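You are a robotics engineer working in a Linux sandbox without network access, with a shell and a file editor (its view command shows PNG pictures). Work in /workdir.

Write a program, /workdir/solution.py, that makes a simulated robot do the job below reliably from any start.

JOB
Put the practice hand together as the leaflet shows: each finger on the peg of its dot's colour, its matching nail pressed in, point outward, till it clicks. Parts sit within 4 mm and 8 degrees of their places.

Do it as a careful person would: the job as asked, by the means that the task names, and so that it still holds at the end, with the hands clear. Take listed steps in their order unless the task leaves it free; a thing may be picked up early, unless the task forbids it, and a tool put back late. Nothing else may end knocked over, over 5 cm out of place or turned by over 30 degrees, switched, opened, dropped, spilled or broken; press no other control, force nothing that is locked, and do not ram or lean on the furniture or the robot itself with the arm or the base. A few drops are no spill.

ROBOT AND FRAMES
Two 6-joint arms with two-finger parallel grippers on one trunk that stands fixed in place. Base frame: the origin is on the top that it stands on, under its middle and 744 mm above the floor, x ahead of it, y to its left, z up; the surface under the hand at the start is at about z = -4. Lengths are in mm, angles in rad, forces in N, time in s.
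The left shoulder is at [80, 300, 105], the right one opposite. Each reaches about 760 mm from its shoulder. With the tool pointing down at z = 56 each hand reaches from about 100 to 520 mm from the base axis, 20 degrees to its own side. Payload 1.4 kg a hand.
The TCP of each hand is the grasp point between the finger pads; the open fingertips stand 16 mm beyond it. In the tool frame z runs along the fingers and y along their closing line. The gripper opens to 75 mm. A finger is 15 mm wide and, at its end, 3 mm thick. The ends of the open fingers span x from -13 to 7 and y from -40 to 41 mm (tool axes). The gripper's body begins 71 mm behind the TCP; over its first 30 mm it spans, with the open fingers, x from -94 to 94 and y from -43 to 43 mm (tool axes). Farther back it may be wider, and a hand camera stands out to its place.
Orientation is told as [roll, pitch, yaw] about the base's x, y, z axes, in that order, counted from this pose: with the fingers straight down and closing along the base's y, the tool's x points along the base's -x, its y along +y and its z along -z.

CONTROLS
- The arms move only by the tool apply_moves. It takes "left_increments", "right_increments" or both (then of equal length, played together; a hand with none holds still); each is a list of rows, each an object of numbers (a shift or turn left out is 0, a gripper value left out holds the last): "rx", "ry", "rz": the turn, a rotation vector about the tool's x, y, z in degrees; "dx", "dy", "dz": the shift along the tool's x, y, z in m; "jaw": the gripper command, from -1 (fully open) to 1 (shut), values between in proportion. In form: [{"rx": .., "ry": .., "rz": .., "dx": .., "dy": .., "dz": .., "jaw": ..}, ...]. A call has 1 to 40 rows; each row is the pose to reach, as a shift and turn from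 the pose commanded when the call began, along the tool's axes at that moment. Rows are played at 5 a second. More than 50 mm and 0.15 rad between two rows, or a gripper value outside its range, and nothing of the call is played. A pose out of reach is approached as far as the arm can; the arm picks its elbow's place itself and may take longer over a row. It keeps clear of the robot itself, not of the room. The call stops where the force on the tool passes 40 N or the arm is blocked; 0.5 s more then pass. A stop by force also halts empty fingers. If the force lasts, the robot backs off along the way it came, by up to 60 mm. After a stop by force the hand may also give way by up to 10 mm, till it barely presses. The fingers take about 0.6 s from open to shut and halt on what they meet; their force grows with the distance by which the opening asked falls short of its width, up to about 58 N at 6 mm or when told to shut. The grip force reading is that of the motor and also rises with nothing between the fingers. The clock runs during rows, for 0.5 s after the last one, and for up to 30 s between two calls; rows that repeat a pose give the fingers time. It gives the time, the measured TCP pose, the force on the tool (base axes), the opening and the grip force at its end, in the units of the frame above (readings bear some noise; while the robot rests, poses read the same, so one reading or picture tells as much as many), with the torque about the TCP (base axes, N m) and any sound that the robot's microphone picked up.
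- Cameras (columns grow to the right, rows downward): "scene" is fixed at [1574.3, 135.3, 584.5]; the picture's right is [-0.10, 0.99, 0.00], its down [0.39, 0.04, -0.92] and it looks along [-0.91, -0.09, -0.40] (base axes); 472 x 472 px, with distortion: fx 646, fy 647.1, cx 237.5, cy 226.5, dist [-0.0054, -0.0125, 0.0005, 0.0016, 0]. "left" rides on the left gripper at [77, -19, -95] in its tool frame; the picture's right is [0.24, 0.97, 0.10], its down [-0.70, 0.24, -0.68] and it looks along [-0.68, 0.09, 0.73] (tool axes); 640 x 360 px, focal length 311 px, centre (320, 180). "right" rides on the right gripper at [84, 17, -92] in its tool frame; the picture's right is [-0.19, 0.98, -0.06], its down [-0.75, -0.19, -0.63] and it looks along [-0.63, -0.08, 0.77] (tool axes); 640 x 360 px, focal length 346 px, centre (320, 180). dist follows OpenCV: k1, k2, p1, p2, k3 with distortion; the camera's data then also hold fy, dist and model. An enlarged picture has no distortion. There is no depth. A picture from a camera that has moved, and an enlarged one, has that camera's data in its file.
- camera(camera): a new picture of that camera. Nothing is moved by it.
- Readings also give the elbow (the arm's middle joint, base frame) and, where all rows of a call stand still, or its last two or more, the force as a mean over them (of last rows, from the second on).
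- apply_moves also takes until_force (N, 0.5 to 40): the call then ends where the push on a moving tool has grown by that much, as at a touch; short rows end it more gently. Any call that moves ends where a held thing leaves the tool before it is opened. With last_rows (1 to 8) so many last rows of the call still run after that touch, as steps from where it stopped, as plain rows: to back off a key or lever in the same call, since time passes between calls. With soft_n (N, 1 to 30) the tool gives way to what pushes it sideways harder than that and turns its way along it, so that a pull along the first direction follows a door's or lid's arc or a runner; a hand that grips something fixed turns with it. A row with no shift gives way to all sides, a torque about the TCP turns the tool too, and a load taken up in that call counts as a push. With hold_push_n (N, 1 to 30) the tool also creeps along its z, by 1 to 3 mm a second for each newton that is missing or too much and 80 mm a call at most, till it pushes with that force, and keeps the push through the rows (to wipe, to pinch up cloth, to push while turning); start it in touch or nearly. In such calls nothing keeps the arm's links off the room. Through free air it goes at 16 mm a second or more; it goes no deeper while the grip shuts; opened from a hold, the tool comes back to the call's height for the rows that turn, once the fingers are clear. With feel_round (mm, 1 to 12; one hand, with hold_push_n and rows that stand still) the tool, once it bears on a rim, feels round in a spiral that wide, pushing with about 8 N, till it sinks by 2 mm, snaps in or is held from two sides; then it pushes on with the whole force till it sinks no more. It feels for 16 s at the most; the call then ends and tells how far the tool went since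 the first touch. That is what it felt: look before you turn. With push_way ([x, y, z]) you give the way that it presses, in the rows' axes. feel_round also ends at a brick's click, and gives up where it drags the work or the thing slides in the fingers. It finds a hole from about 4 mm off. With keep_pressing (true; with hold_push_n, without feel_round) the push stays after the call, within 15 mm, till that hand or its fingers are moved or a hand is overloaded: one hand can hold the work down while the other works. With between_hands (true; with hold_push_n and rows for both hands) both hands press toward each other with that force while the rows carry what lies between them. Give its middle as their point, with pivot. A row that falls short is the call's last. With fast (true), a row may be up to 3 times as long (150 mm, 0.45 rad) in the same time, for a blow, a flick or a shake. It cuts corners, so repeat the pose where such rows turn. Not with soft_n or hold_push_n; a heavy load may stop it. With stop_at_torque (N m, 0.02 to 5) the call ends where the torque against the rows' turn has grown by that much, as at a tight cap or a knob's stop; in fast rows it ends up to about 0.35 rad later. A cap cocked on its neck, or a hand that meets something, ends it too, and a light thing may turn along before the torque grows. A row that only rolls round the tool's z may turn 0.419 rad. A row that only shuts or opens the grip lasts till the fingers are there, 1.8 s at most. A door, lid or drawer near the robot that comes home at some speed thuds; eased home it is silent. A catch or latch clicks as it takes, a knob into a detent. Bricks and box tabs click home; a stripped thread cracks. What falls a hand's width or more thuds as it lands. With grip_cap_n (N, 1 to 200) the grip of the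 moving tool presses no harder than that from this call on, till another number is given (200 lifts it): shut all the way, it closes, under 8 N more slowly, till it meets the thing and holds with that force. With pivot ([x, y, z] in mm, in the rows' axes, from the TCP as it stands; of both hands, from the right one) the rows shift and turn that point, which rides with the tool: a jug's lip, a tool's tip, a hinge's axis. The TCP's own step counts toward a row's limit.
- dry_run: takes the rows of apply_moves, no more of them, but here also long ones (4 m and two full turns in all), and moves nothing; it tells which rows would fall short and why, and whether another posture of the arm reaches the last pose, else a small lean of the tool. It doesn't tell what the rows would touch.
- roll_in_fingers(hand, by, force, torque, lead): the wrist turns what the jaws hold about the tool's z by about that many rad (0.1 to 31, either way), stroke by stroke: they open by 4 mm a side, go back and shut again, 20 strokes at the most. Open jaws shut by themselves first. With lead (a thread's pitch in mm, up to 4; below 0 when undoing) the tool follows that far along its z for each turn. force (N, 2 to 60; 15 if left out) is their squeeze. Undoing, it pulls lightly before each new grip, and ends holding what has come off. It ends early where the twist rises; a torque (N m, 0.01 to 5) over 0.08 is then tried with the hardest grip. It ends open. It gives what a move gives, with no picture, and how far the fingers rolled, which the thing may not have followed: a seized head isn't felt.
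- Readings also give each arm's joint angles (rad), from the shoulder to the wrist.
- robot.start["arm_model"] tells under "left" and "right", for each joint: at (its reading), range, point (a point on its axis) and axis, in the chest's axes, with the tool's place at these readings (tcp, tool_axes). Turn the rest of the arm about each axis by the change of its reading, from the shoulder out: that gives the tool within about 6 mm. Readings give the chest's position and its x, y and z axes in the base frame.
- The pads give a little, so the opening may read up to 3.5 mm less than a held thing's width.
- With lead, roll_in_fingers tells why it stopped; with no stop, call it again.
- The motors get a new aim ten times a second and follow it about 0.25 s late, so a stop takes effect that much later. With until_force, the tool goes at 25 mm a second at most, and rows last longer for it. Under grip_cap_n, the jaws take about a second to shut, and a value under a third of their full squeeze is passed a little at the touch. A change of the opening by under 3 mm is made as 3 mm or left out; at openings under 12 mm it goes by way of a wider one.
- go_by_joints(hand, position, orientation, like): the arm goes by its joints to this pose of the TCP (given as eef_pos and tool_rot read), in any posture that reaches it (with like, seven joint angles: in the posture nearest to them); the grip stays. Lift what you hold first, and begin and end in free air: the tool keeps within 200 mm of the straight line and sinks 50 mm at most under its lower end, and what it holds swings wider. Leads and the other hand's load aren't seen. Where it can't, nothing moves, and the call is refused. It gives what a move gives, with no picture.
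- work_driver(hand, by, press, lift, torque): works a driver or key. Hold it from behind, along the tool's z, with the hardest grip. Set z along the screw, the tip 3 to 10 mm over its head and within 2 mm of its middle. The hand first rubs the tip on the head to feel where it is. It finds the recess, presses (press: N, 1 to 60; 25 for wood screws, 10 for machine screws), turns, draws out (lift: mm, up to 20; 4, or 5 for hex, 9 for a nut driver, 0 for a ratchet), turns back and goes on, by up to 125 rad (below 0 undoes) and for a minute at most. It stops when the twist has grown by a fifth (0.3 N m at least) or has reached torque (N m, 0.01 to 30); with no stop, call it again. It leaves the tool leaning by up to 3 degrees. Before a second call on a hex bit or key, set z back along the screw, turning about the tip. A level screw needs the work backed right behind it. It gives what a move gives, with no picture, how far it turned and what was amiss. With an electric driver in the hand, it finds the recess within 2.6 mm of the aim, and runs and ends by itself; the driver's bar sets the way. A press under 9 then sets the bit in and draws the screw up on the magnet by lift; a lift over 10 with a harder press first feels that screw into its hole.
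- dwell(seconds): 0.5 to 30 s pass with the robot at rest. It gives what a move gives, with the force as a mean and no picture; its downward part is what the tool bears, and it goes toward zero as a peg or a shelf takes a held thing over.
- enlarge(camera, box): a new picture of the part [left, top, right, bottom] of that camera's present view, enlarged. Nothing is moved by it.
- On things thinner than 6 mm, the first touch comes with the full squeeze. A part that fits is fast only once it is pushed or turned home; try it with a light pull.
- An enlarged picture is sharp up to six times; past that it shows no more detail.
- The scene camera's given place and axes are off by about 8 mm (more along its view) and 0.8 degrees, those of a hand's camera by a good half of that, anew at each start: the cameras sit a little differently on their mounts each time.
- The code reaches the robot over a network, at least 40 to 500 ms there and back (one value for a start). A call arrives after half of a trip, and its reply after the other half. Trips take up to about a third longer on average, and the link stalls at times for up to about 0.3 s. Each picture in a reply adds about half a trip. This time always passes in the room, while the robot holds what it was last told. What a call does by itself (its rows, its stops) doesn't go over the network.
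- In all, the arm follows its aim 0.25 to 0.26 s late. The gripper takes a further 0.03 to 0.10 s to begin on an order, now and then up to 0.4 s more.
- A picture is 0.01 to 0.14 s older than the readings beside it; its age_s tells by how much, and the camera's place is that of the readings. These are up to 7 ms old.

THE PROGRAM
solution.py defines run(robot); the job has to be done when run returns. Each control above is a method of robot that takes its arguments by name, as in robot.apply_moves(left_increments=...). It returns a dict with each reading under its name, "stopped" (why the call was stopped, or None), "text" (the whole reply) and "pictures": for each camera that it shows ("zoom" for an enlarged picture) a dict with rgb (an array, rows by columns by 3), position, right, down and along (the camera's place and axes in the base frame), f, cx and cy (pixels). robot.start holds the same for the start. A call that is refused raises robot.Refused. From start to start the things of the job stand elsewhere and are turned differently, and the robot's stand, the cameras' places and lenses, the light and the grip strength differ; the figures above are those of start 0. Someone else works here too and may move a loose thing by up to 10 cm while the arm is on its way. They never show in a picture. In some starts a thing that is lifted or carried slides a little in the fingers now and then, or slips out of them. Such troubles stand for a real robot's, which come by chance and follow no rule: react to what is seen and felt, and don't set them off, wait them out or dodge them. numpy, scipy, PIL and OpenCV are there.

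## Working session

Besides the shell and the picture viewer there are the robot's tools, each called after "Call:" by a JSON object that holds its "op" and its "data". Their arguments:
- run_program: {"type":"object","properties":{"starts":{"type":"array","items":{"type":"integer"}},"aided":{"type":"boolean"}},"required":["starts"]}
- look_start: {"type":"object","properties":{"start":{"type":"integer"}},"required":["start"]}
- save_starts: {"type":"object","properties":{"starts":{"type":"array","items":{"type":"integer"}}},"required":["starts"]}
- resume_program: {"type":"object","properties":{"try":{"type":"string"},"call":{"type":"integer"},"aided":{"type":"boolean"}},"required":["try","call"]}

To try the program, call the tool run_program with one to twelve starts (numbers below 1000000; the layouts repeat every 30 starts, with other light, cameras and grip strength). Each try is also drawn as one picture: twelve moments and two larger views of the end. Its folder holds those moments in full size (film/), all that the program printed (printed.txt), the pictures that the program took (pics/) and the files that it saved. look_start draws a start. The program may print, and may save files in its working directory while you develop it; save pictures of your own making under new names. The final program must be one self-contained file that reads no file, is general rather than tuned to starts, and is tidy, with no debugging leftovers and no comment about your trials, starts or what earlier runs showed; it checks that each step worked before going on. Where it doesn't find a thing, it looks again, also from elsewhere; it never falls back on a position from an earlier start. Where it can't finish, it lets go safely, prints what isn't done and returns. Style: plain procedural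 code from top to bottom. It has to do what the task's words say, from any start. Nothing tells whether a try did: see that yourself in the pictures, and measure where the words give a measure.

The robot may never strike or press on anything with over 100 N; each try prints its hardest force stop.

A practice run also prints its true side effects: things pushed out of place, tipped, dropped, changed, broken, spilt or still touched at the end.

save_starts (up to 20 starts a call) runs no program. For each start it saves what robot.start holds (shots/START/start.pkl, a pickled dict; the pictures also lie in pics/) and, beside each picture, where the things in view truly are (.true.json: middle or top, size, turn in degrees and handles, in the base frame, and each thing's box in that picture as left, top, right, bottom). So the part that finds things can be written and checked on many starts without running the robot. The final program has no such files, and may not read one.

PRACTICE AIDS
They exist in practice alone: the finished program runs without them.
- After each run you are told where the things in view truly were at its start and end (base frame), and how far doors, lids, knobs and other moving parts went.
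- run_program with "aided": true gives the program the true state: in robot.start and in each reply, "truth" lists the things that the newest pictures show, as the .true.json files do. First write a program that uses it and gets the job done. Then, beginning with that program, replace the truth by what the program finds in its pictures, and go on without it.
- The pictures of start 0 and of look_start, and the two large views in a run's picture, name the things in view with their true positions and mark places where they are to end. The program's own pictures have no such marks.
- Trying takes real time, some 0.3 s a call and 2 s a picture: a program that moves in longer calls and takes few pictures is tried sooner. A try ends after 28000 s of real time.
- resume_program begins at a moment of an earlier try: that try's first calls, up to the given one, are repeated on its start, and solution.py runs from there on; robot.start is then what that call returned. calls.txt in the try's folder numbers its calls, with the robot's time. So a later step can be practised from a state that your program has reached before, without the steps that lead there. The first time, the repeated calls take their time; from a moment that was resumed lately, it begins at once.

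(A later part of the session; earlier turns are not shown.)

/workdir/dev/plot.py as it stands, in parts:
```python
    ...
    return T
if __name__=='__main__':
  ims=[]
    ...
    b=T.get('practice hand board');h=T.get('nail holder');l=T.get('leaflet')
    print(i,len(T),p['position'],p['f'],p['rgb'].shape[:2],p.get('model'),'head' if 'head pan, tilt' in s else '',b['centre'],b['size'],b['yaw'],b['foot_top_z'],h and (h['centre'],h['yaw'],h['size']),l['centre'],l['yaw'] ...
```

View /workdir/pics/lay.png

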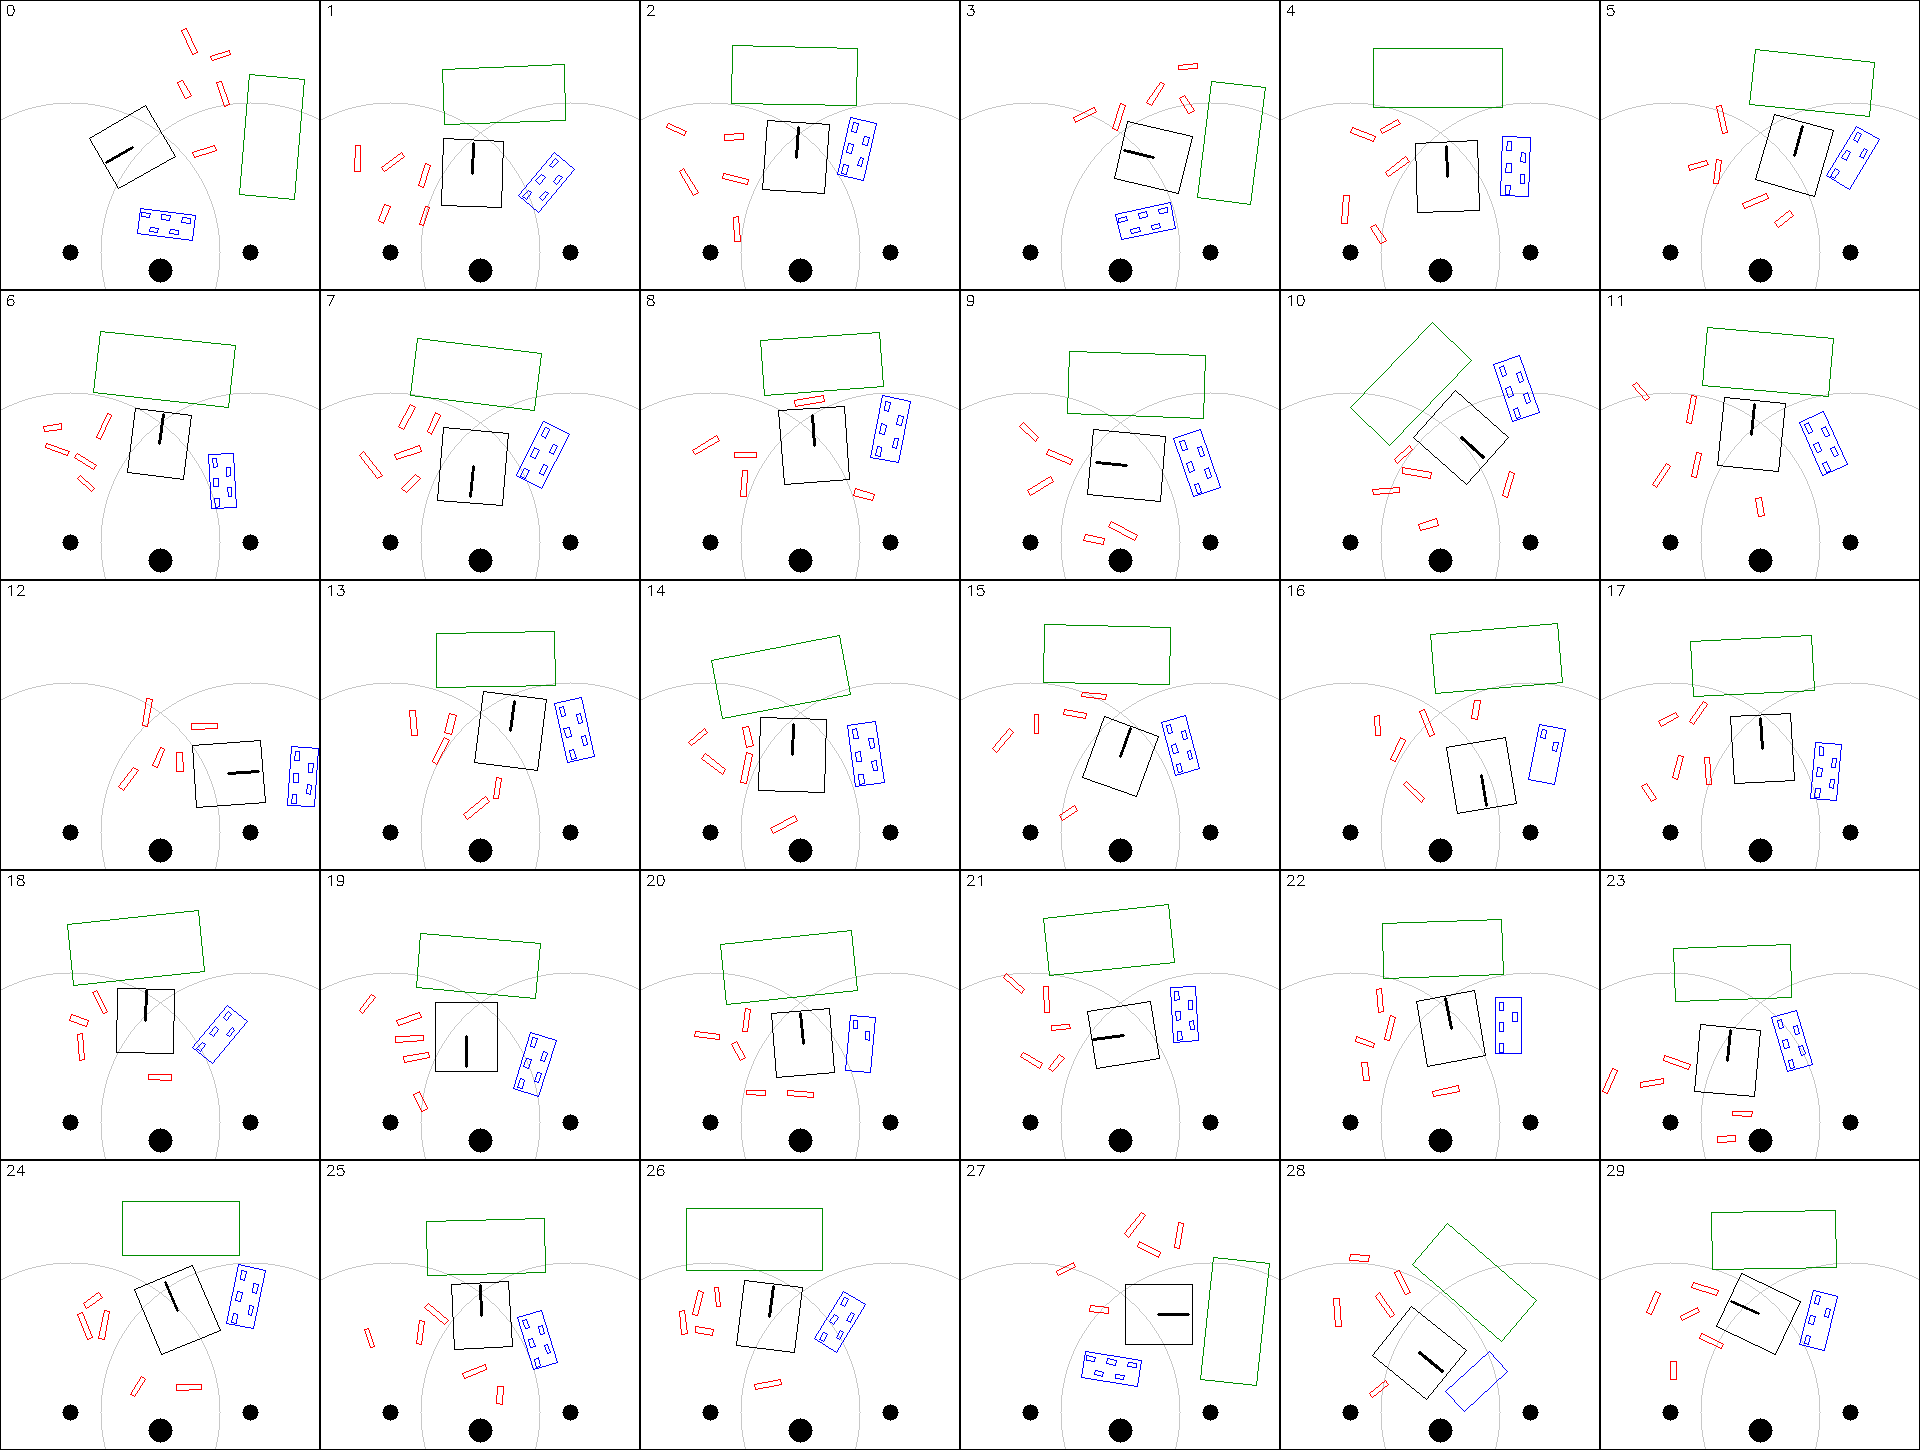

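```bash
cd /workdir; sed -i "s/,l\['centre'\],l\['yaw'\])/,l and (l['centre'],l['yaw'],l['size']))/" dev/plot.py; python3 dev/plot.py | tail -28 | cut -c1-250; cat > solution.py <<'E'
import numpy as np
def run(robot):
    T=robot.start['truth']
    print(type(T), str(T)[:600])
    for b in ([180,80,260,140],[250,80,330,140],[180,135,260,200],[250,135,330,200],[215,200,295,280],[300,210,380,290],[150,180,230,260],[100,250,180,330]):
        r=robot.enlarge(camera='scene',box=b)
        print(r['text']); print({k:(v if k!='rgb' else v.shape) for k,v in r['pictures']['zoom'].items()})
E
```

```text
12 12 [-105.4  -28.7  610.8] 199.6 (472, 472) radial head [254.0, -229.0, 25.0] [206.0, 230.0, 52.0] -176.0 [-1.0, 51.0] ([244.0, -477.0, 8.0], -94.0, [90.0, 195.0, 18.0]) None
13 13 [-92.6  -4.3 615.5] 236.6 (472, 472) radial head [397.0, -102.0, 20.0] [213.0, 238.0, 54.0] -97.0 [-6.0, 47.0] ([401.0, -315.0, 3.0], -77.0, [93.0, 202.0, 19.0]) ([636.0, -52.0, 118.0], -89.0, [394.0, 181.0, 249.0])
14 13 [-90.3   7.4 617.9] 189.4 (472, 472) radial head [317.0, 25.0, 22.0] [219.0, 245.0, 55.0] -92.0 [-6.0, 49.0] ([320.0, -219.0, 4.0], -82.0, [96.0, 207.0, 19.0]) ([576.0, 64.0, 131.0], -79.0, [435.0, 199.0, 275.0])
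15 13 [-85.3  15.9 624.1] 243.6 (472, 472) radial head [311.0, -1.0, 19.0] [192.0, 215.0, 49.0] -110.0 [-6.0, 43.0] ([348.0, -202.0, 3.0], -75.0, [84.0, 182.0, 17.0]) ([651.0, 44.0, 127.0], -91.0, [420.0, 192.0, 265.0])
16 10 [-1372.4  2058.2  1228.8] 630.7 (472, 472) radial  [248.0, -138.0, 16.0] [200.0, 223.0, 50.0] 100.0 [-9.0, 42.0] ([318.0, -356.0, 0.0], -101.0, [87.0, 189.0, 17.0]) ([638.0, -188.0, 126.0], -85.0, [427.0, 196.0, 270.0])
17 13 [-177.   991.2  505. ] 656.3 (472, 472) radial  [338.0, -8.0, 23.0] [200.0, 223.0, 50.0] -87.0 [-3.0, 48.0] ([262.0, -221.0, 6.0], -95.0, [87.0, 189.0, 17.0]) ([613.0, 24.0, 125.0], -87.0, [404.0, 185.0, 255.0])
18 11 [-92.6  13.  616.4] 213.5 (472, 472) radial head [397.0, 48.0, 16.0] [192.0, 215.0, 49.0] -91.0 [-9.0, 40.0] ([351.0, -200.0, 0.0], -130.0, [84.0, 182.0, 17.0]) ([640.0, 80.0, 131.0], -84.0, [441.0, 202.0, 278.0])
19 13 [-85.9   5.4 621.8] 226.9 (472, 472) radial head [344.0, 45.0, 23.0] [206.0, 230.0, 52.0] 90.0 [-3.0, 49.0] ([253.0, -182.0, 6.0], -107.0, [90.0, 195.0, 18.0]) ([581.0, 6.0, 124.0], -95.0, [400.0, 183.0, 252.0])
20 10 [-1448.4  2016.3  1327.1] 649.8 (472, 472) radial  [323.0, -10.0, 21.0] [193.0, 215.0, 49.0] -85.0 [-3.0, 46.0] ([320.0, -201.0, 5.0], -95.0, [84.0, 183.0, 17.0]) ([574.0, 37.0, 136.0], -84.0, [439.0, 201.0, 277.0])
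21 13 [-77.3  11.1 632.7] 250.7 (472, 472) radial head [349.0, -12.0, 20.0] [192.0, 214.0, 48.0] 9.0 [-4.0, 44.0] ([419.0, -215.0, 4.0], -86.0, [84.0, 182.0, 17.0]) ([666.0, 37.0, 128.0], -84.0, [419.0, 192.0, 265.0])
22 12 [-89.1  -1.7 618.6] 200.2 (472, 472) radial head [372.0, -37.0, 18.0] [197.0, 220.0, 50.0] -80.0 [-7.0, 43.0] ([381.0, -227.0, 2.0], -90.0, [86.0, 187.0, 17.0]) ([637.0, -9.0, 119.0], -88.0, [398.0, 182.0, 251.0])
23 13 [-92.6  33.7 623. ] 210.5 (472, 472) radial head [264.0, 108.0, 16.0] [199.0, 223.0, 50.0] -95.0 [-9.0, 41.0] ([330.0, -107.0, -1.0], -74.0, [87.0, 189.0, 17.0]) ([556.0, 91.0, 113.0], -88.0, [389.0, 178.0, 246.0])
24 13 [-330.8 1215.1 1579.2] 649.8 (472, 472) radial  [400.0, -57.0, 23.0] [211.0, 235.0, 53.0] -67.0 [-4.0, 49.0] ([444.0, -287.0, 6.0], -101.0, [92.0, 199.0, 18.0]) ([671.0, -70.0, 120.0], -90.0, [391.0, 179.0, 247.0])
25 13 [-91.1   9.2 617.3] 217.9 (472, 472) radial head [382.0, -6.0, 16.0] [192.0, 215.0, 49.0] -87.0 [-8.0, 41.0] ([300.0, -193.0, 0.0], -73.0, [84.0, 182.0, 17.0]) ([610.0, -21.0, 116.0], -89.0, [393.0, 180.0, 249.0])
26 13 [-89.   11.8 619.5] 208.8 (472, 472) radial head [379.0, 101.0, 20.0] [196.0, 219.0, 50.0] -97.0 [-5.0, 44.0] ([361.0, -134.0, 4.0], -121.0, [86.0, 186.0, 17.0]) ([635.0, 153.0, 138.0], -90.0, [453.0, 208.0, 286.0])
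27 13 [1424.4  371.  1222.9] 637.0 (472, 472) radial  [384.0, -129.0, 19.0] [200.0, 223.0, 50.0] 180.0 [-6.0, 44.0] ([204.0, 27.0, 2.0], 171.0, [87.0, 189.0, 17.0]) ([362.0, -384.0, 123.0], 174.0, [410.0, 188.0, 259.0])
28 8 [1076.2 2252.2  633.9] 643.4 (472, 472) radial  [257.0, 69.0, 19.0] [209.0, 233.0, 53.0] 141.0 [-7.0, 46.0] ([162.0, -123.0, 2.0], -137.0, [91.0, 198.0, 18.0]) ([492.0, -115.0, 116.0], -131.0, [390.0, 179.0, 246.0])
29 12 [-71.8   6.5 640.1] 200.3 (472, 472) radial head [387.0, 5.0, 18.0] [196.0, 218.0, 49.0] -25.0 [-7.0, 43.0] ([366.0, -196.0, 2.0], -104.0, [85.0, 185.0, 17.0]) ([634.0, -48.0, 124.0], -89.0, [414.0, 190.0, 261.0])
30 13 [1403.   246.5  808.8] 593.1 (472, 472) radial  [409.0, 93.0, 21.0] [195.0, 218.0, 49.0] 30.0 [-4.0, 45.0] ([151.0, -21.0, 4.0], 173.0, [85.0, 185.0, 17.0]) ([444.0, -374.0, 123.0], 175.0, [402.0, 184.0, 254.0])
31 13 [-85.7   8.8 622.5] 201.9 (472, 472) radial head [323.0, 25.0, 24.0] [198.0, 221.0, 50.0] -92.0 [-1.0, 49.0] ([292.0, -222.0, 8.0], -130.0, [86.0, 187.0, 17.0]) ([584.0, -81.0, 127.0], -88.0, [405.0, 186.0, 256.0])
32 13 [-84.   14.  625.1] 227.7 (472, 472) radial head [376.0, 13.0, 17.0] [206.0, 230.0, 52.0] -94.0 [-9.0, 43.0] ([404.0, -190.0, 0.0], -103.0, [90.0, 195.0, 18.0]) ([648.0, 17.0, 123.0], -91.0, [417.0, 191.0, 264.0])
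33 13 [1234.3  194.5 1028.4] 608.2 (472, 472) radial  [375.0, -111.0, 22.0] [197.0, 220.0, 50.0] -13.0 [-3.0, 47.0] ([162.0, -86.0, 6.0], -168.0, [86.0, 187.0, 17.0]) ([424.0, -371.0, 121.0], 173.0, [392.0, 180.0, 248.0])
34 13 [-96.2   5.5 612.6] 231.1 (472, 472) radial head [311.0, -25.0, 18.0] [207.0, 232.0, 52.0] -88.0 [-9.0, 44.0] ([344.0, -252.0, 0.0], -92.0, [91.0, 196.0, 18.0]) ([639.0, 7.0, 127.0], -90.0, [430.0, 197.0, 272.0])
35 12 [ 68.  905.2 481. ] 630.7 (472, 472) radial  [382.0, -114.0, 17.0] [204.0, 228.0, 52.0] -106.0 [-9.0, 42.0] ([374.0, -310.0, 0.0], -121.0, [89.0, 193.0, 18.0]) ([623.0, -174.0, 117.0], -96.0, [400.0, 183.0, 253.0])
36 13 [-80.    6.8 628.6] 202.5 (472, 472) radial head [387.0, 2.0, 21.0] [190.0, 213.0, 48.0] -97.0 [-3.0, 45.0] ([263.0, -209.0, 6.0], -87.0, [83.0, 180.0, 17.0]) ([636.0, -15.0, 140.0], -96.0, [452.0, 207.0, 286.0])
37 13 [-92.6  15.9 617. ] 203.3 (472, 472) radial head [311.0, 23.0, 19.0] [217.0, 242.0, 55.0] 85.0 [-8.0, 46.0] ([350.0, -209.0, 1.0], -117.0, [95.0, 205.0, 19.0]) ([619.0, 14.0, 123.0], -97.0, [417.0, 191.0, 263.0])
38 13 [-91.4   1.2 616.5] 246.0 (472, 472) radial head [382.0, -48.0, 23.0] [220.0, 246.0, 56.0] -86.0 [-5.0, 51.0] ([436.0, -302.0, 5.0], -101.0, [96.0, 209.0, 19.0]) ([654.0, -74.0, 121.0], -86.0, [397.0, 182.0, 251.0])
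39 13 [-271.7 1263.3 1443. ] 643.4 (472, 472) radial  [315.0, -22.0, 24.0] [217.0, 243.0, 55.0] -5.0 [-3.0, 52.0] ([323.0, -257.0, 7.0], -71.0, [95.0, 206.0, 19.0]) ([584.0, -56.0, 140.0], -92.0, [454.0, 208.0, 287.0])
```

Call:
{"op": "run_program", "data": {"starts": [4], "aided": true}}

```text
start 4: the program ran to its end; ended at 1 s after 8 calls; force stops 0; side effects: none; picture: runs/004_start4/film.png
truly, at the start (base frame, mm): practice hand board middle [311.0, -25.0, 18.0], turned -88.0 degrees; practice thumb middle [120.0, 206.0, 1.0], turned 124.0 degrees; practice index finger middle [452.0, 256.0, 1.0], turned 160.0 degrees; practice middle finger middle [202.0, 315.0, 1.0], turned -95.0 degrees; practice ring finger middle [344.0, 143.0, 1.0], turned 37.0 degrees; practice little finger middle [479.0, 166.0, 1.0], turned 30.0 degrees; red false nail middle [341.0, -229.0, 9.0], turned -92.0 degrees; yellow false nail middle [413.0, -231.0, 9.0], turned -92.0 degrees; teal false nail middle [268.0, -226.0, 9.0], turned -92.0 degrees; blue false nail middle [375.0, -277.0, 9.0], turned -92.0 degrees; purple false nail middle [303.0, -275.0, 9.0], turned -92.0 degrees; nail holder middle [344.0, -252.0, 0.0], turned -92.0 degrees; leaflet middle [639.0, 7.0, 127.0], turned -90.0 degrees
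truly, at the end (base frame, mm): practice hand board middle [311.0, -25.0, 18.0], turned -88.0 degrees; practice thumb middle [120.0, 206.0, 1.0], turned 124.0 degrees; practice index finger middle [452.0, 256.0, 1.0], turned 160.0 degrees; practice middle finger middle [202.0, 315.0, 1.0], turned -95.0 degrees; practice ring finger middle [344.0, 143.0, 1.0], turned 37.0 degrees; practice little finger middle [479.0, 166.0, 1.0], turned 30.0 degrees; red false nail middle [341.0, -229.0, 9.0], turned -92.0 degrees; yellow false nail middle [413.0, -231.0, 9.0], turned -92.0 degrees; teal false nail middle [268.0, -226.0, 9.0], turned -92.0 degrees; blue false nail middle [375.0, -277.0, 9.0], turned -92.0 degrees; purple false nail middle [303.0, -275.0, 9.0], turned -92.0 degrees; nail holder middle [344.0, -252.0, 0.0], turned -92.0 degrees; leaflet middle [639.0, 7.0, 127.0], turned -90.0 degrees
, 'size': [19.0, 94.0, 20.0], 'yaw': -95.0, 'tilt': 0, 'foot_top_z': [-9.0, 11.0]}, {'name': 'practi
5.89 times; it has an f, cx and cy of its own
{'position': array([-79.1,   5.9, 629.7]), 'right': array([ 0.0722, -0.9974,  0.    ]), 'down': array([-0.7902, -0.0572, -0.6102]), 'along': array([ 0.6086,  0.0441, -0.7923]), 'f': 1533.4, 'cx': 338.2, 'cy': 900.4, 'age_s': 0.116, 'rgb': (472, 472, 3)}
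5.86 times; it has an f, cx and cy of its own
{'position': array([-79.1,   5.9, 629.7]), 'right': array([ 0.0722, -0.9974,  0.    ]), 'down': array([-0.7902, -0.0572, -0.6102]), 'along': array([ 0.6086,  0.0441, -0.7923]), 'f': 1526.5, 'cx': -74.2, 'cy': 898.2, 'age_s': 0.102, 'rgb': (472, 472, 3)}
5.90 times; it has an f, cx and cy of its own
{'position': array([-79.1,   5.9, 629.7]), 'right': array([ 0.0722, -0.9974,  0.    ]), 'down': array([-0.7902, -0.0572, -0.6102]), 'along': array([ 0.6086,  0.0441, -0.7923]), 'f': 1536.7, 'cx': 338.4, 'cy': 562.1, 'age_s': 0.088, 'rgb': (472, 472, 3)}
5.87 times; it has an f, cx and cy of its own
{'position': array([-79.1,   5.9, 629.7]), 'right': array([ 0.0722, -0.9974,  0.    ]), 'down': array([-0.7902, -0.0572, -0.6102]), 'along': array([ 0.6086,  0.0441, -0.7923]), 'f': 1529.9, 'cx': -73.9, 'cy': 561.4, 'age_s': 0.118, 'rgb': (472, 472, 3)}
5.89 times; it has an f, cx and cy of its own
{'position': array([-79.1,   5.9, 629.7]), 'right': array([ 0.0722, -0.9974,  0.    ]), 'down': array([-0.7902, -0.0572, -0.6102]), 'along': array([ 0.6086,  0.0441, -0.7923]), 'f': 1535.0, 'cx': 131.7, 'cy': 135.1, 'age_s': 0.094, 'rgb': (472, 472, 3)}
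5.84 times; it has an f, cx and cy of its own
{'position': array([-79.1,   5.9, 629.7]), 'right': array([ 0.0722, -0.9974,  0.    ]), 'down': array([-0.7902, -0.0572, -0.6102]), 'along': array([ 0.6086,  0.0441, -0.7923]), 'f': 1521.5, 'cx': -366.5, 'cy': 76.7, 'age_s': 0.114, 'rgb': (472, 472, 3)}
5.90 times; it has an f, cx and cy of its own
{'position': array([-79.1,   5.9, 629.7]), 'right': array([ 0.0722, -0.9974,  0.    ]), 'down': array([-0.7902, -0.0572, -0.6102]), 'along': array([ 0.6086,  0.0441, -0.7923]), 'f': 1536.7, 'cx': 515.5, 'cy': 253.0, 'age_s': 0.1, 'rgb': (472, 472, 3)}
5.86 times; it has an f, cx and cy of its own
{'position': array([-79.1,   5.9, 629.7]), 'right': array([ 0.0722, -0.9974,  0.    ]), 'down': array([-0.7902, -0.0572, -0.6102]), 'along': array([ 0.6086,  0.0441, -0.7923]), 'f': 1526.5, 'cx': 808.1, 'cy': -158.3, 'age_s': 0.096, 'rgb': (472, 472, 3)}
```

```bash
cd /workdir; ls runs/004_start4 runs/004_start4/*/; cat runs/004_start4/calls.txt; cat > dev/mont.py <<'E'
import sys, cv2, numpy as np
def mont(files,out,cols=3,scale=1.0):
    ims=[]
    for f in files:
        im=cv2.imread(f) if isinstance(f,str) else f.copy()
        if scale!=1: im=cv2.resize(im,None,fx=scale,fy=scale,interpolation=cv2.INTER_AREA if scale<1 else cv2.INTER_CUBIC)
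        if isinstance(f,str): cv2.putText(im,f.split('/')[-1][:-4],(3,12),0,0.4,(0,255,255),1)
        ims.append(im)
    h=max(i.shape[0] for i in ims); w=max(i.shape[1] for i in ims)
    cols=min(cols,len(ims))
    rows=(len(ims)+cols-1)//cols
    M=np.zeros((rows*h,cols*w,3),np.uint8)
    for k,i in enumerate(ims): M[k//cols*h:k//cols*h+i.shape[0],k%cols*w:k%cols*w+i.shape[1]]=i
    cv2.imwrite(out,M)
if __name__=='__main__':
    mont(sys.argv[3:],'/workdir/pics/m.png',int(sys.argv[1]),float(sys.argv[2]))
E
python3 dev/mont.py 4 1 runs/004_start4/pics/*zoom*.png
```

```text
runs/004_start4:
calls.txt
film
film.png
pics
printed.txt
solution.py

runs/004_start4/film/:
00_0s.png
01_0s.png
02_0s.png
03_0s.png
04_0s.png
05_0s.png
06_1s.png
07_1s.png
08_1s.png
09_1s.png
10_1s.png
11_1s.png

runs/004_start4/pics/:
000_left.json
000_left.png
000_right.json
000_right.png
000_scene.json
000_scene.png
001_zoom.json
001_zoom.png
002_zoom.json
002_zoom.png
003_zoom.json
003_zoom.png
004_zoom.json
004_zoom.png
005_zoom.json
005_zoom.png
006_zoom.json
006_zoom.png
007_zoom.json
007_zoom.png
008_zoom.json
008_zoom.png
1 0.1 s enlarge
2 0.2 s enlarge
3 0.3 s enlarge
4 0.4 s enlarge
5 0.5 s enlarge
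6 0.7 s enlarge
7 0.8 s enlarge
8 0.9 s enlarge
```

View /workdir/pics/m.png

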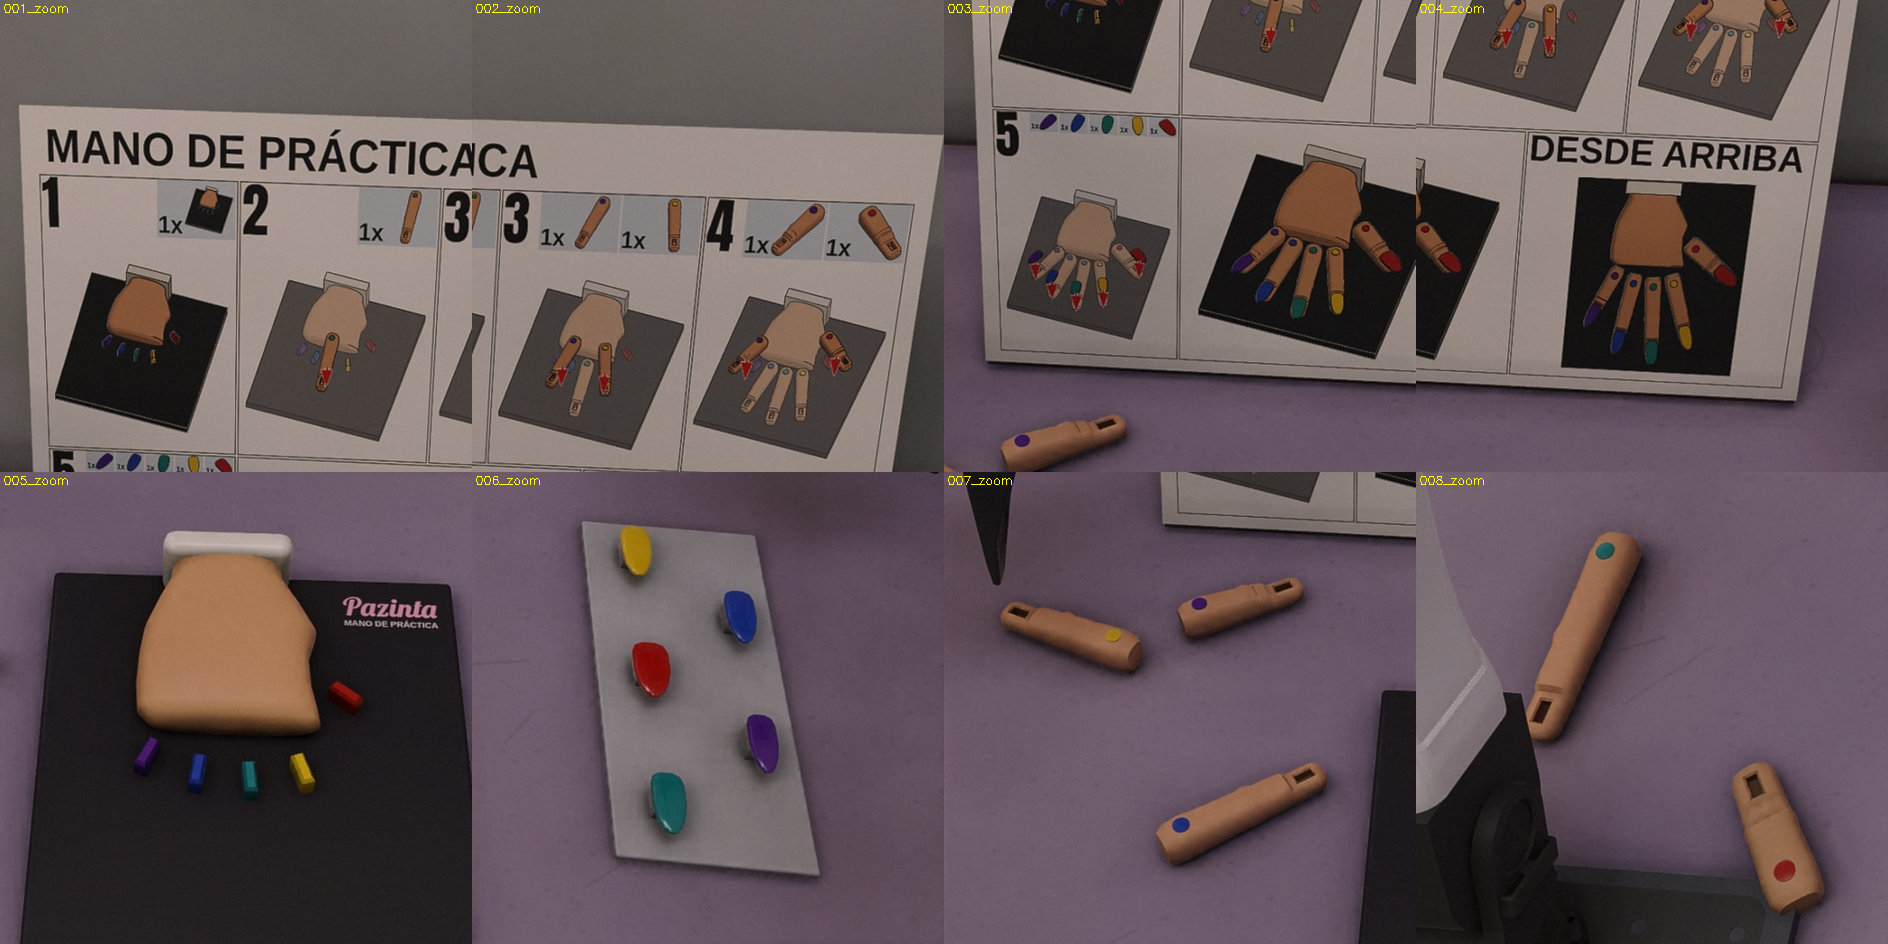

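View /workdir/runs/004_start4/film.png

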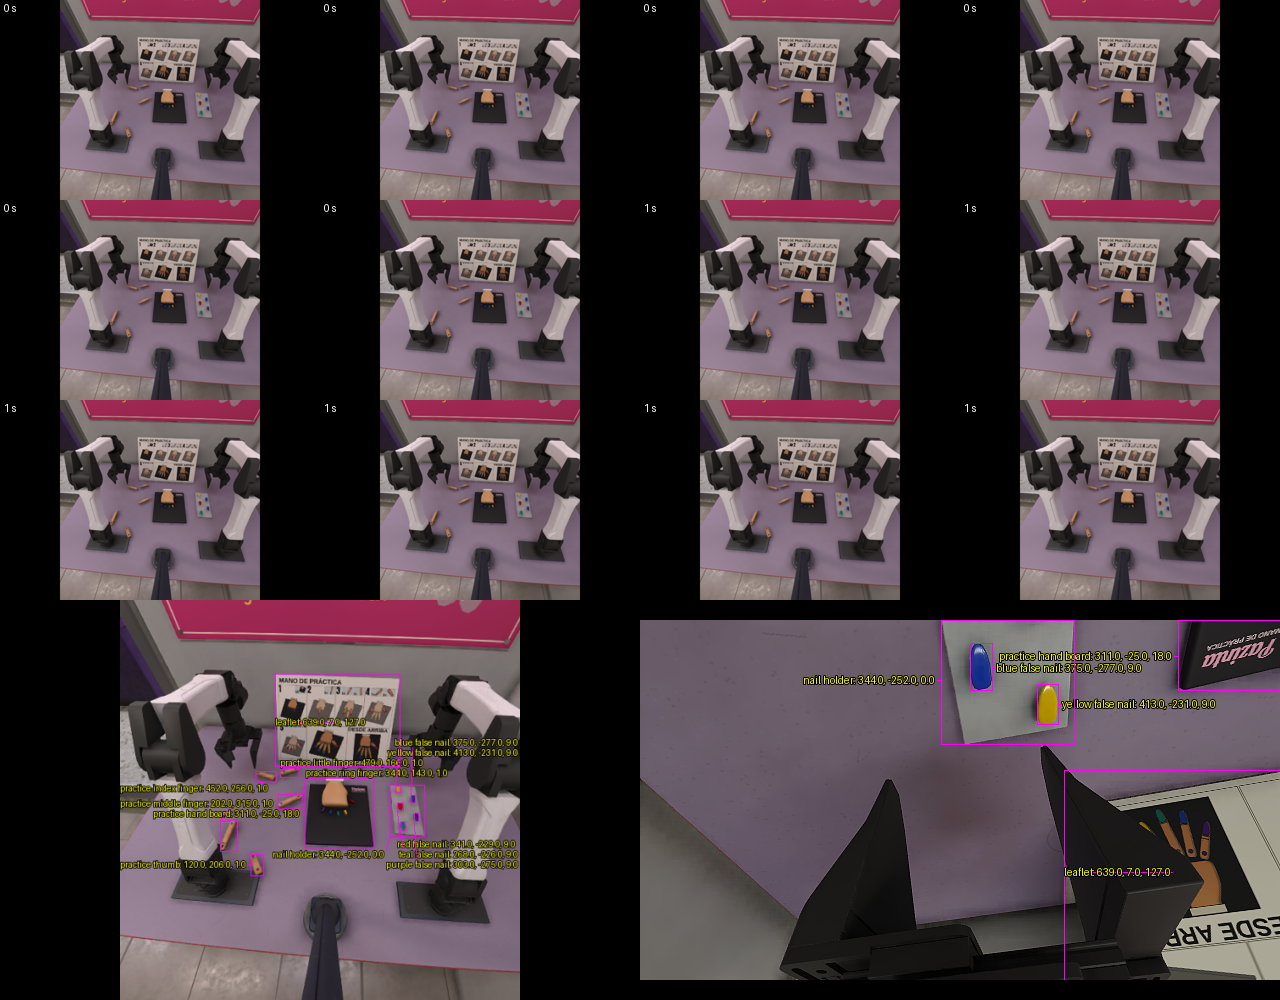

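```bash
cd /workdir; cat > dev/x0.py <<'E'
import numpy as np, time, pickle
from scipy.spatial.transform import Rotation as Rot
DOWN=np.diag([-1.,1,-1])
def pose(R,p):
    T=np.eye(4);T[:3,:3]=R;T[:3,3]=p;return T
def read_pose(r,h):
    return pose(Rot.from_euler('xyz',r[h+'_tool_rot']).as_matrix()@DOWN,r[h+'_eef_pos'])
def rows_to(A,B,jaw=None,step=30,n=None):
    D=np.linalg.inv(A)@B
    rv=Rot.from_matrix(D[:3,:3]).as_rotvec(); d=D[:3,3]
    n=n or int(max(1,np.ceil(np.linalg.norm(d)/step),np.ceil(np.linalg.norm(rv)/0.12)))
    rows=[]
    for k in range(1,n+1):
        a=np.degrees(rv)*k/n; s=d*k/n/1000
        rows.append(dict(rx=a[0],ry=a[1],rz=a[2],dx=s[0],dy=s[1],dz=s[2]))
        if jaw is not None: rows[-1]['jaw']=jaw
    return rows
def P(x,y,z,yaw=0,pitch=0,roll=0):
    return pose(Rot.from_euler('xyz',np.radians([roll,pitch,yaw])).as_matrix()@DOWN,[x,y,z])
def goj(robot,h,T):
    return robot.go_by_joints(hand=h,position=list(T[:3,3]),orientation=list(Rot.from_matrix(T[:3,:3]@DOWN).as_euler('xyz')))
def show(r,h,tag=''):
    print(tag,r['clock'],r[h+'_eef_pos'],r[h+'_tool_rot'],'F',r[h+'_wrist_force'],'w',r[h+'_grip_width'],r[h+'_gripper_force'],r[h+'_joint angles'],r['stopped'])
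E
cat dev/x0.py > solution.py; cat >> solution.py <<'E'
def run(robot):
    h='left'
    t=time.time(); r=robot.dwell(seconds=1); print(time.time()-t, r['text'], list(r.keys()), list(r['pictures']))
    t=time.time(); r=robot.apply_moves(left_increments=[dict(dz=0.0)]); print(time.time()-t, r['text'], list(r['pictures']))
    C=P(330,200,100)
    t=time.time(); r=goj(robot,h,C); print(time.time()-t, r['text'])
    show(r,h,'goj')
    for T in (P(330,100,100),P(330,100,100,-60),P(250,150,60,30),P(330,200,100)):
        t=time.time(); r=robot.apply_moves(left_increments=rows_to(C,T)); C=T; show(r,h,str(T[:3,3])); print(time.time()-t)
        show(robot.dwell(seconds=1),h,' dwell')
    for ax in range(3):
        for s in (1,)*5+(-1,)*10+(1,)*5:
            T=C.copy(); T[ax,3]+=s
            r=robot.apply_moves(left_increments=rows_to(C,T)); C=T; show(r,h,str(T[:3,3]))
    r=robot.dry_run(left_increments=[dict(dx=-0.1),dict(dx=-0.3)]); print(r)
    t=time.time(); r=robot.camera(camera='left'); print(time.time()-t, r['text'], list(r.keys()))
    t=time.time(); r=robot.enlarge(camera='left',box=[200,60,520,240]); print(time.time()-t, r['text'], r['pictures']['zoom']['rgb'].shape)
    t=time.time(); r=robot.enlarge(camera='left',box=[200,0,560,360]); print(time.time()-t, r['text'], r['pictures']['zoom']['rgb'].shape)
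    r=goj(robot,'right',P(330,-120,100,90))
    robot.camera(camera='right')
    robot.enlarge(camera='scene',box=[120,60,280,220])
    robot.enlarge(camera='scene',box=[240,60,400,220])
E
```

```text
(no output)
```

Call:
{"op": "run_program", "data": {"starts": [4], "aided": true}}

```text
start 4: the program ran to its end; ended at 68 s after 79 calls; force stops 0; side effects: none; picture: runs/005_start4/film.png
truly, at the start (base frame, mm): practice hand board middle [311.0, -25.0, 18.0], turned -88.0 degrees; practice thumb middle [120.0, 206.0, 1.0], turned 124.0 degrees; practice index finger middle [452.0, 256.0, 1.0], turned 160.0 degrees; practice middle finger middle [202.0, 315.0, 1.0], turned -95.0 degrees; practice ring finger middle [344.0, 143.0, 1.0], turned 37.0 degrees; practice little finger middle [479.0, 166.0, 1.0], turned 30.0 degrees; red false nail middle [341.0, -229.0, 9.0], turned -92.0 degrees; yellow false nail middle [413.0, -231.0, 9.0], turned -92.0 degrees; teal false nail middle [268.0, -226.0, 9.0], turned -92.0 degrees; blue false nail middle [375.0, -277.0, 9.0], turned -92.0 degrees; purple false nail middle [303.0, -275.0, 9.0], turned -92.0 degrees; nail holder middle [344.0, -252.0, 0.0], turned -92.0 degrees; leaflet middle [639.0, 7.0, 127.0], turned -90.0 degrees
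truly, at the end (base frame, mm): practice hand board middle [311.0, -25.0, 18.0], turned -88.0 degrees; practice thumb middle [120.0, 206.0, 1.0], turned 124.0 degrees; practice index finger middle [452.0, 256.0, 1.0], turned 160.0 degrees; practice middle finger middle [202.0, 315.0, 1.0], turned -95.0 degrees; practice ring finger middle [344.0, 143.0, 1.0], turned 37.0 degrees; practice little finger middle [479.0, 166.0, 1.0], turned 30.0 degrees; red false nail middle [341.0, -229.0, 9.0], turned -92.0 degrees; yellow false nail middle [413.0, -231.0, 9.0], turned -92.0 degrees; teal false nail middle [268.0, -226.0, 9.0], turned -92.0 degrees; blue false nail middle [375.0, -277.0, 9.0], turned -92.0 degrees; purple false nail middle [303.0, -275.0, 9.0], turned -92.0 degrees; nail holder middle [344.0, -252.0, 0.0], turned -92.0 degrees; leaflet middle [639.0, 7.0, 127.0], turned -90.0 degrees
 1.576, 0.311] None
{'stopped': None, 'text': 'left hand would fall short: row 2 (row 2: joint 4 at its end (1 is at the shoulder); short by 168.0 mm and 0.0 rad; no clear posture reaches the last pose from here)', 'left hand would fall short': 'row 2 (row 2: joint 4 at its end (1 is at the shoulder); short by 168.0 mm and 0.0 rad; no clear posture reaches the last pose from here)', 'truth': [{'name': 'practice hand board', 'centre': [311.0, -25.0, 18.0], 'size': [207.0, 232.0, 52.0], 'yaw': -88.0, 'tilt': 0, 'foot_top_z': [-9.0, 44.0]}, {'name': 'practice thumb', 'centre': [120.0, 206.0, 1.0], 'size': [21.0, 63.0, 20.0], 'yaw': 124.0, 'tilt': 0, 'foot_top_z': [-9.0, 11.0]}, {'name': 'practice index finger', 'centre': [452.0, 256.0, 1.0], 'size': [18.0, 82.0, 20.0], 'yaw': 160.0, 'tilt': 0, 'foot_top_z': [-9.0, 11.0]}, {'name': 'practice middle finger', 'centre': [202.0,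 315.0, 1.0], 'size': [19.0, 94.0, 20.0], 'yaw': -95.0, 'tilt': 0, 'foot_top_z': [-9.0, 11.0]}, {'name': 'practice ring finger', 'centre': [344.0, 143.0, 1.0], 'size': [18.0, 87.0, 20.0], 'yaw': 37.0, 'tilt': 0, 'foot_top_z': [-9.0, 11.0]}, {'name': 'practice little finger', 'centre': [479.0, 166.0, 1.0], 'size': [16.0, 67.0, 20.0], 'yaw': 30.0, 'tilt': 0, 'foot_top_z': [-9.0, 11.0]}, {'name': 'red false nail', 'centre': [341.0, -229.0, 9.0], 'size': [17.0, 30.0, 9.0], 'yaw': -92.0, 'tilt': 0, 'foot_top_z': [5.0, 14.0]}, {'name': 'yellow false nail', 'centre': [413.0, -231.0, 9.0], 'size': [15.0, 30.0, 9.0], 'yaw': -92.0, 'tilt': 0, 'foot_top_z': [5.0, 14.0]}, {'name': 'teal false nail', 'centre': [268.0, -226.0, 9.0], 'size': [15.0, 30.0, 9.0], 'yaw': -92.0, 'tilt': 0, 'foot_top_z': [5.0, 14.0]}, {'name': 'blue false nail', 'centre': [375.0, -277.0, 9.0], 'size': [15.0, 30.0, 9.0], 'yaw': -92.0, 'tilt': 0, 'foot_top_z': [5.0, 14.0]}, {'name': 'purple false nail', 'centre': [303.0, -275.0, 9.0], 'size': [13.0, 30.0, 9.0], 'yaw': -92.0, 'tilt': 0, 'foot_top_z': [5.0, 14.0]}, {'name': 'nail holder', 'centre': [344.0, -252.0, 0.0], 'size': [91.0, 196.0, 18.0], 'yaw': -92.0, 'tilt': 0, 'foot_top_z': [-9.0, 10.0]}, {'name': 'leaflet', 'centre': [639.0, 7.0, 127.0], 'size': [430.0, 197.0, 272.0], 'yaw': -90.0, 'tilt': 0, 'foot_top_z': [-9.0, 263.0]}], 'pictures': {}}
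0.3893916606903076 taken ['stopped', 'text', 'taken', 'truth', 'pictures']
0.3390052318572998 2.00 times; it has an f, cx and cy of its own (360, 640, 3)
0.3465712070465088 1.00 times; it has an f, cx and cy of its own (360, 640, 3)
```

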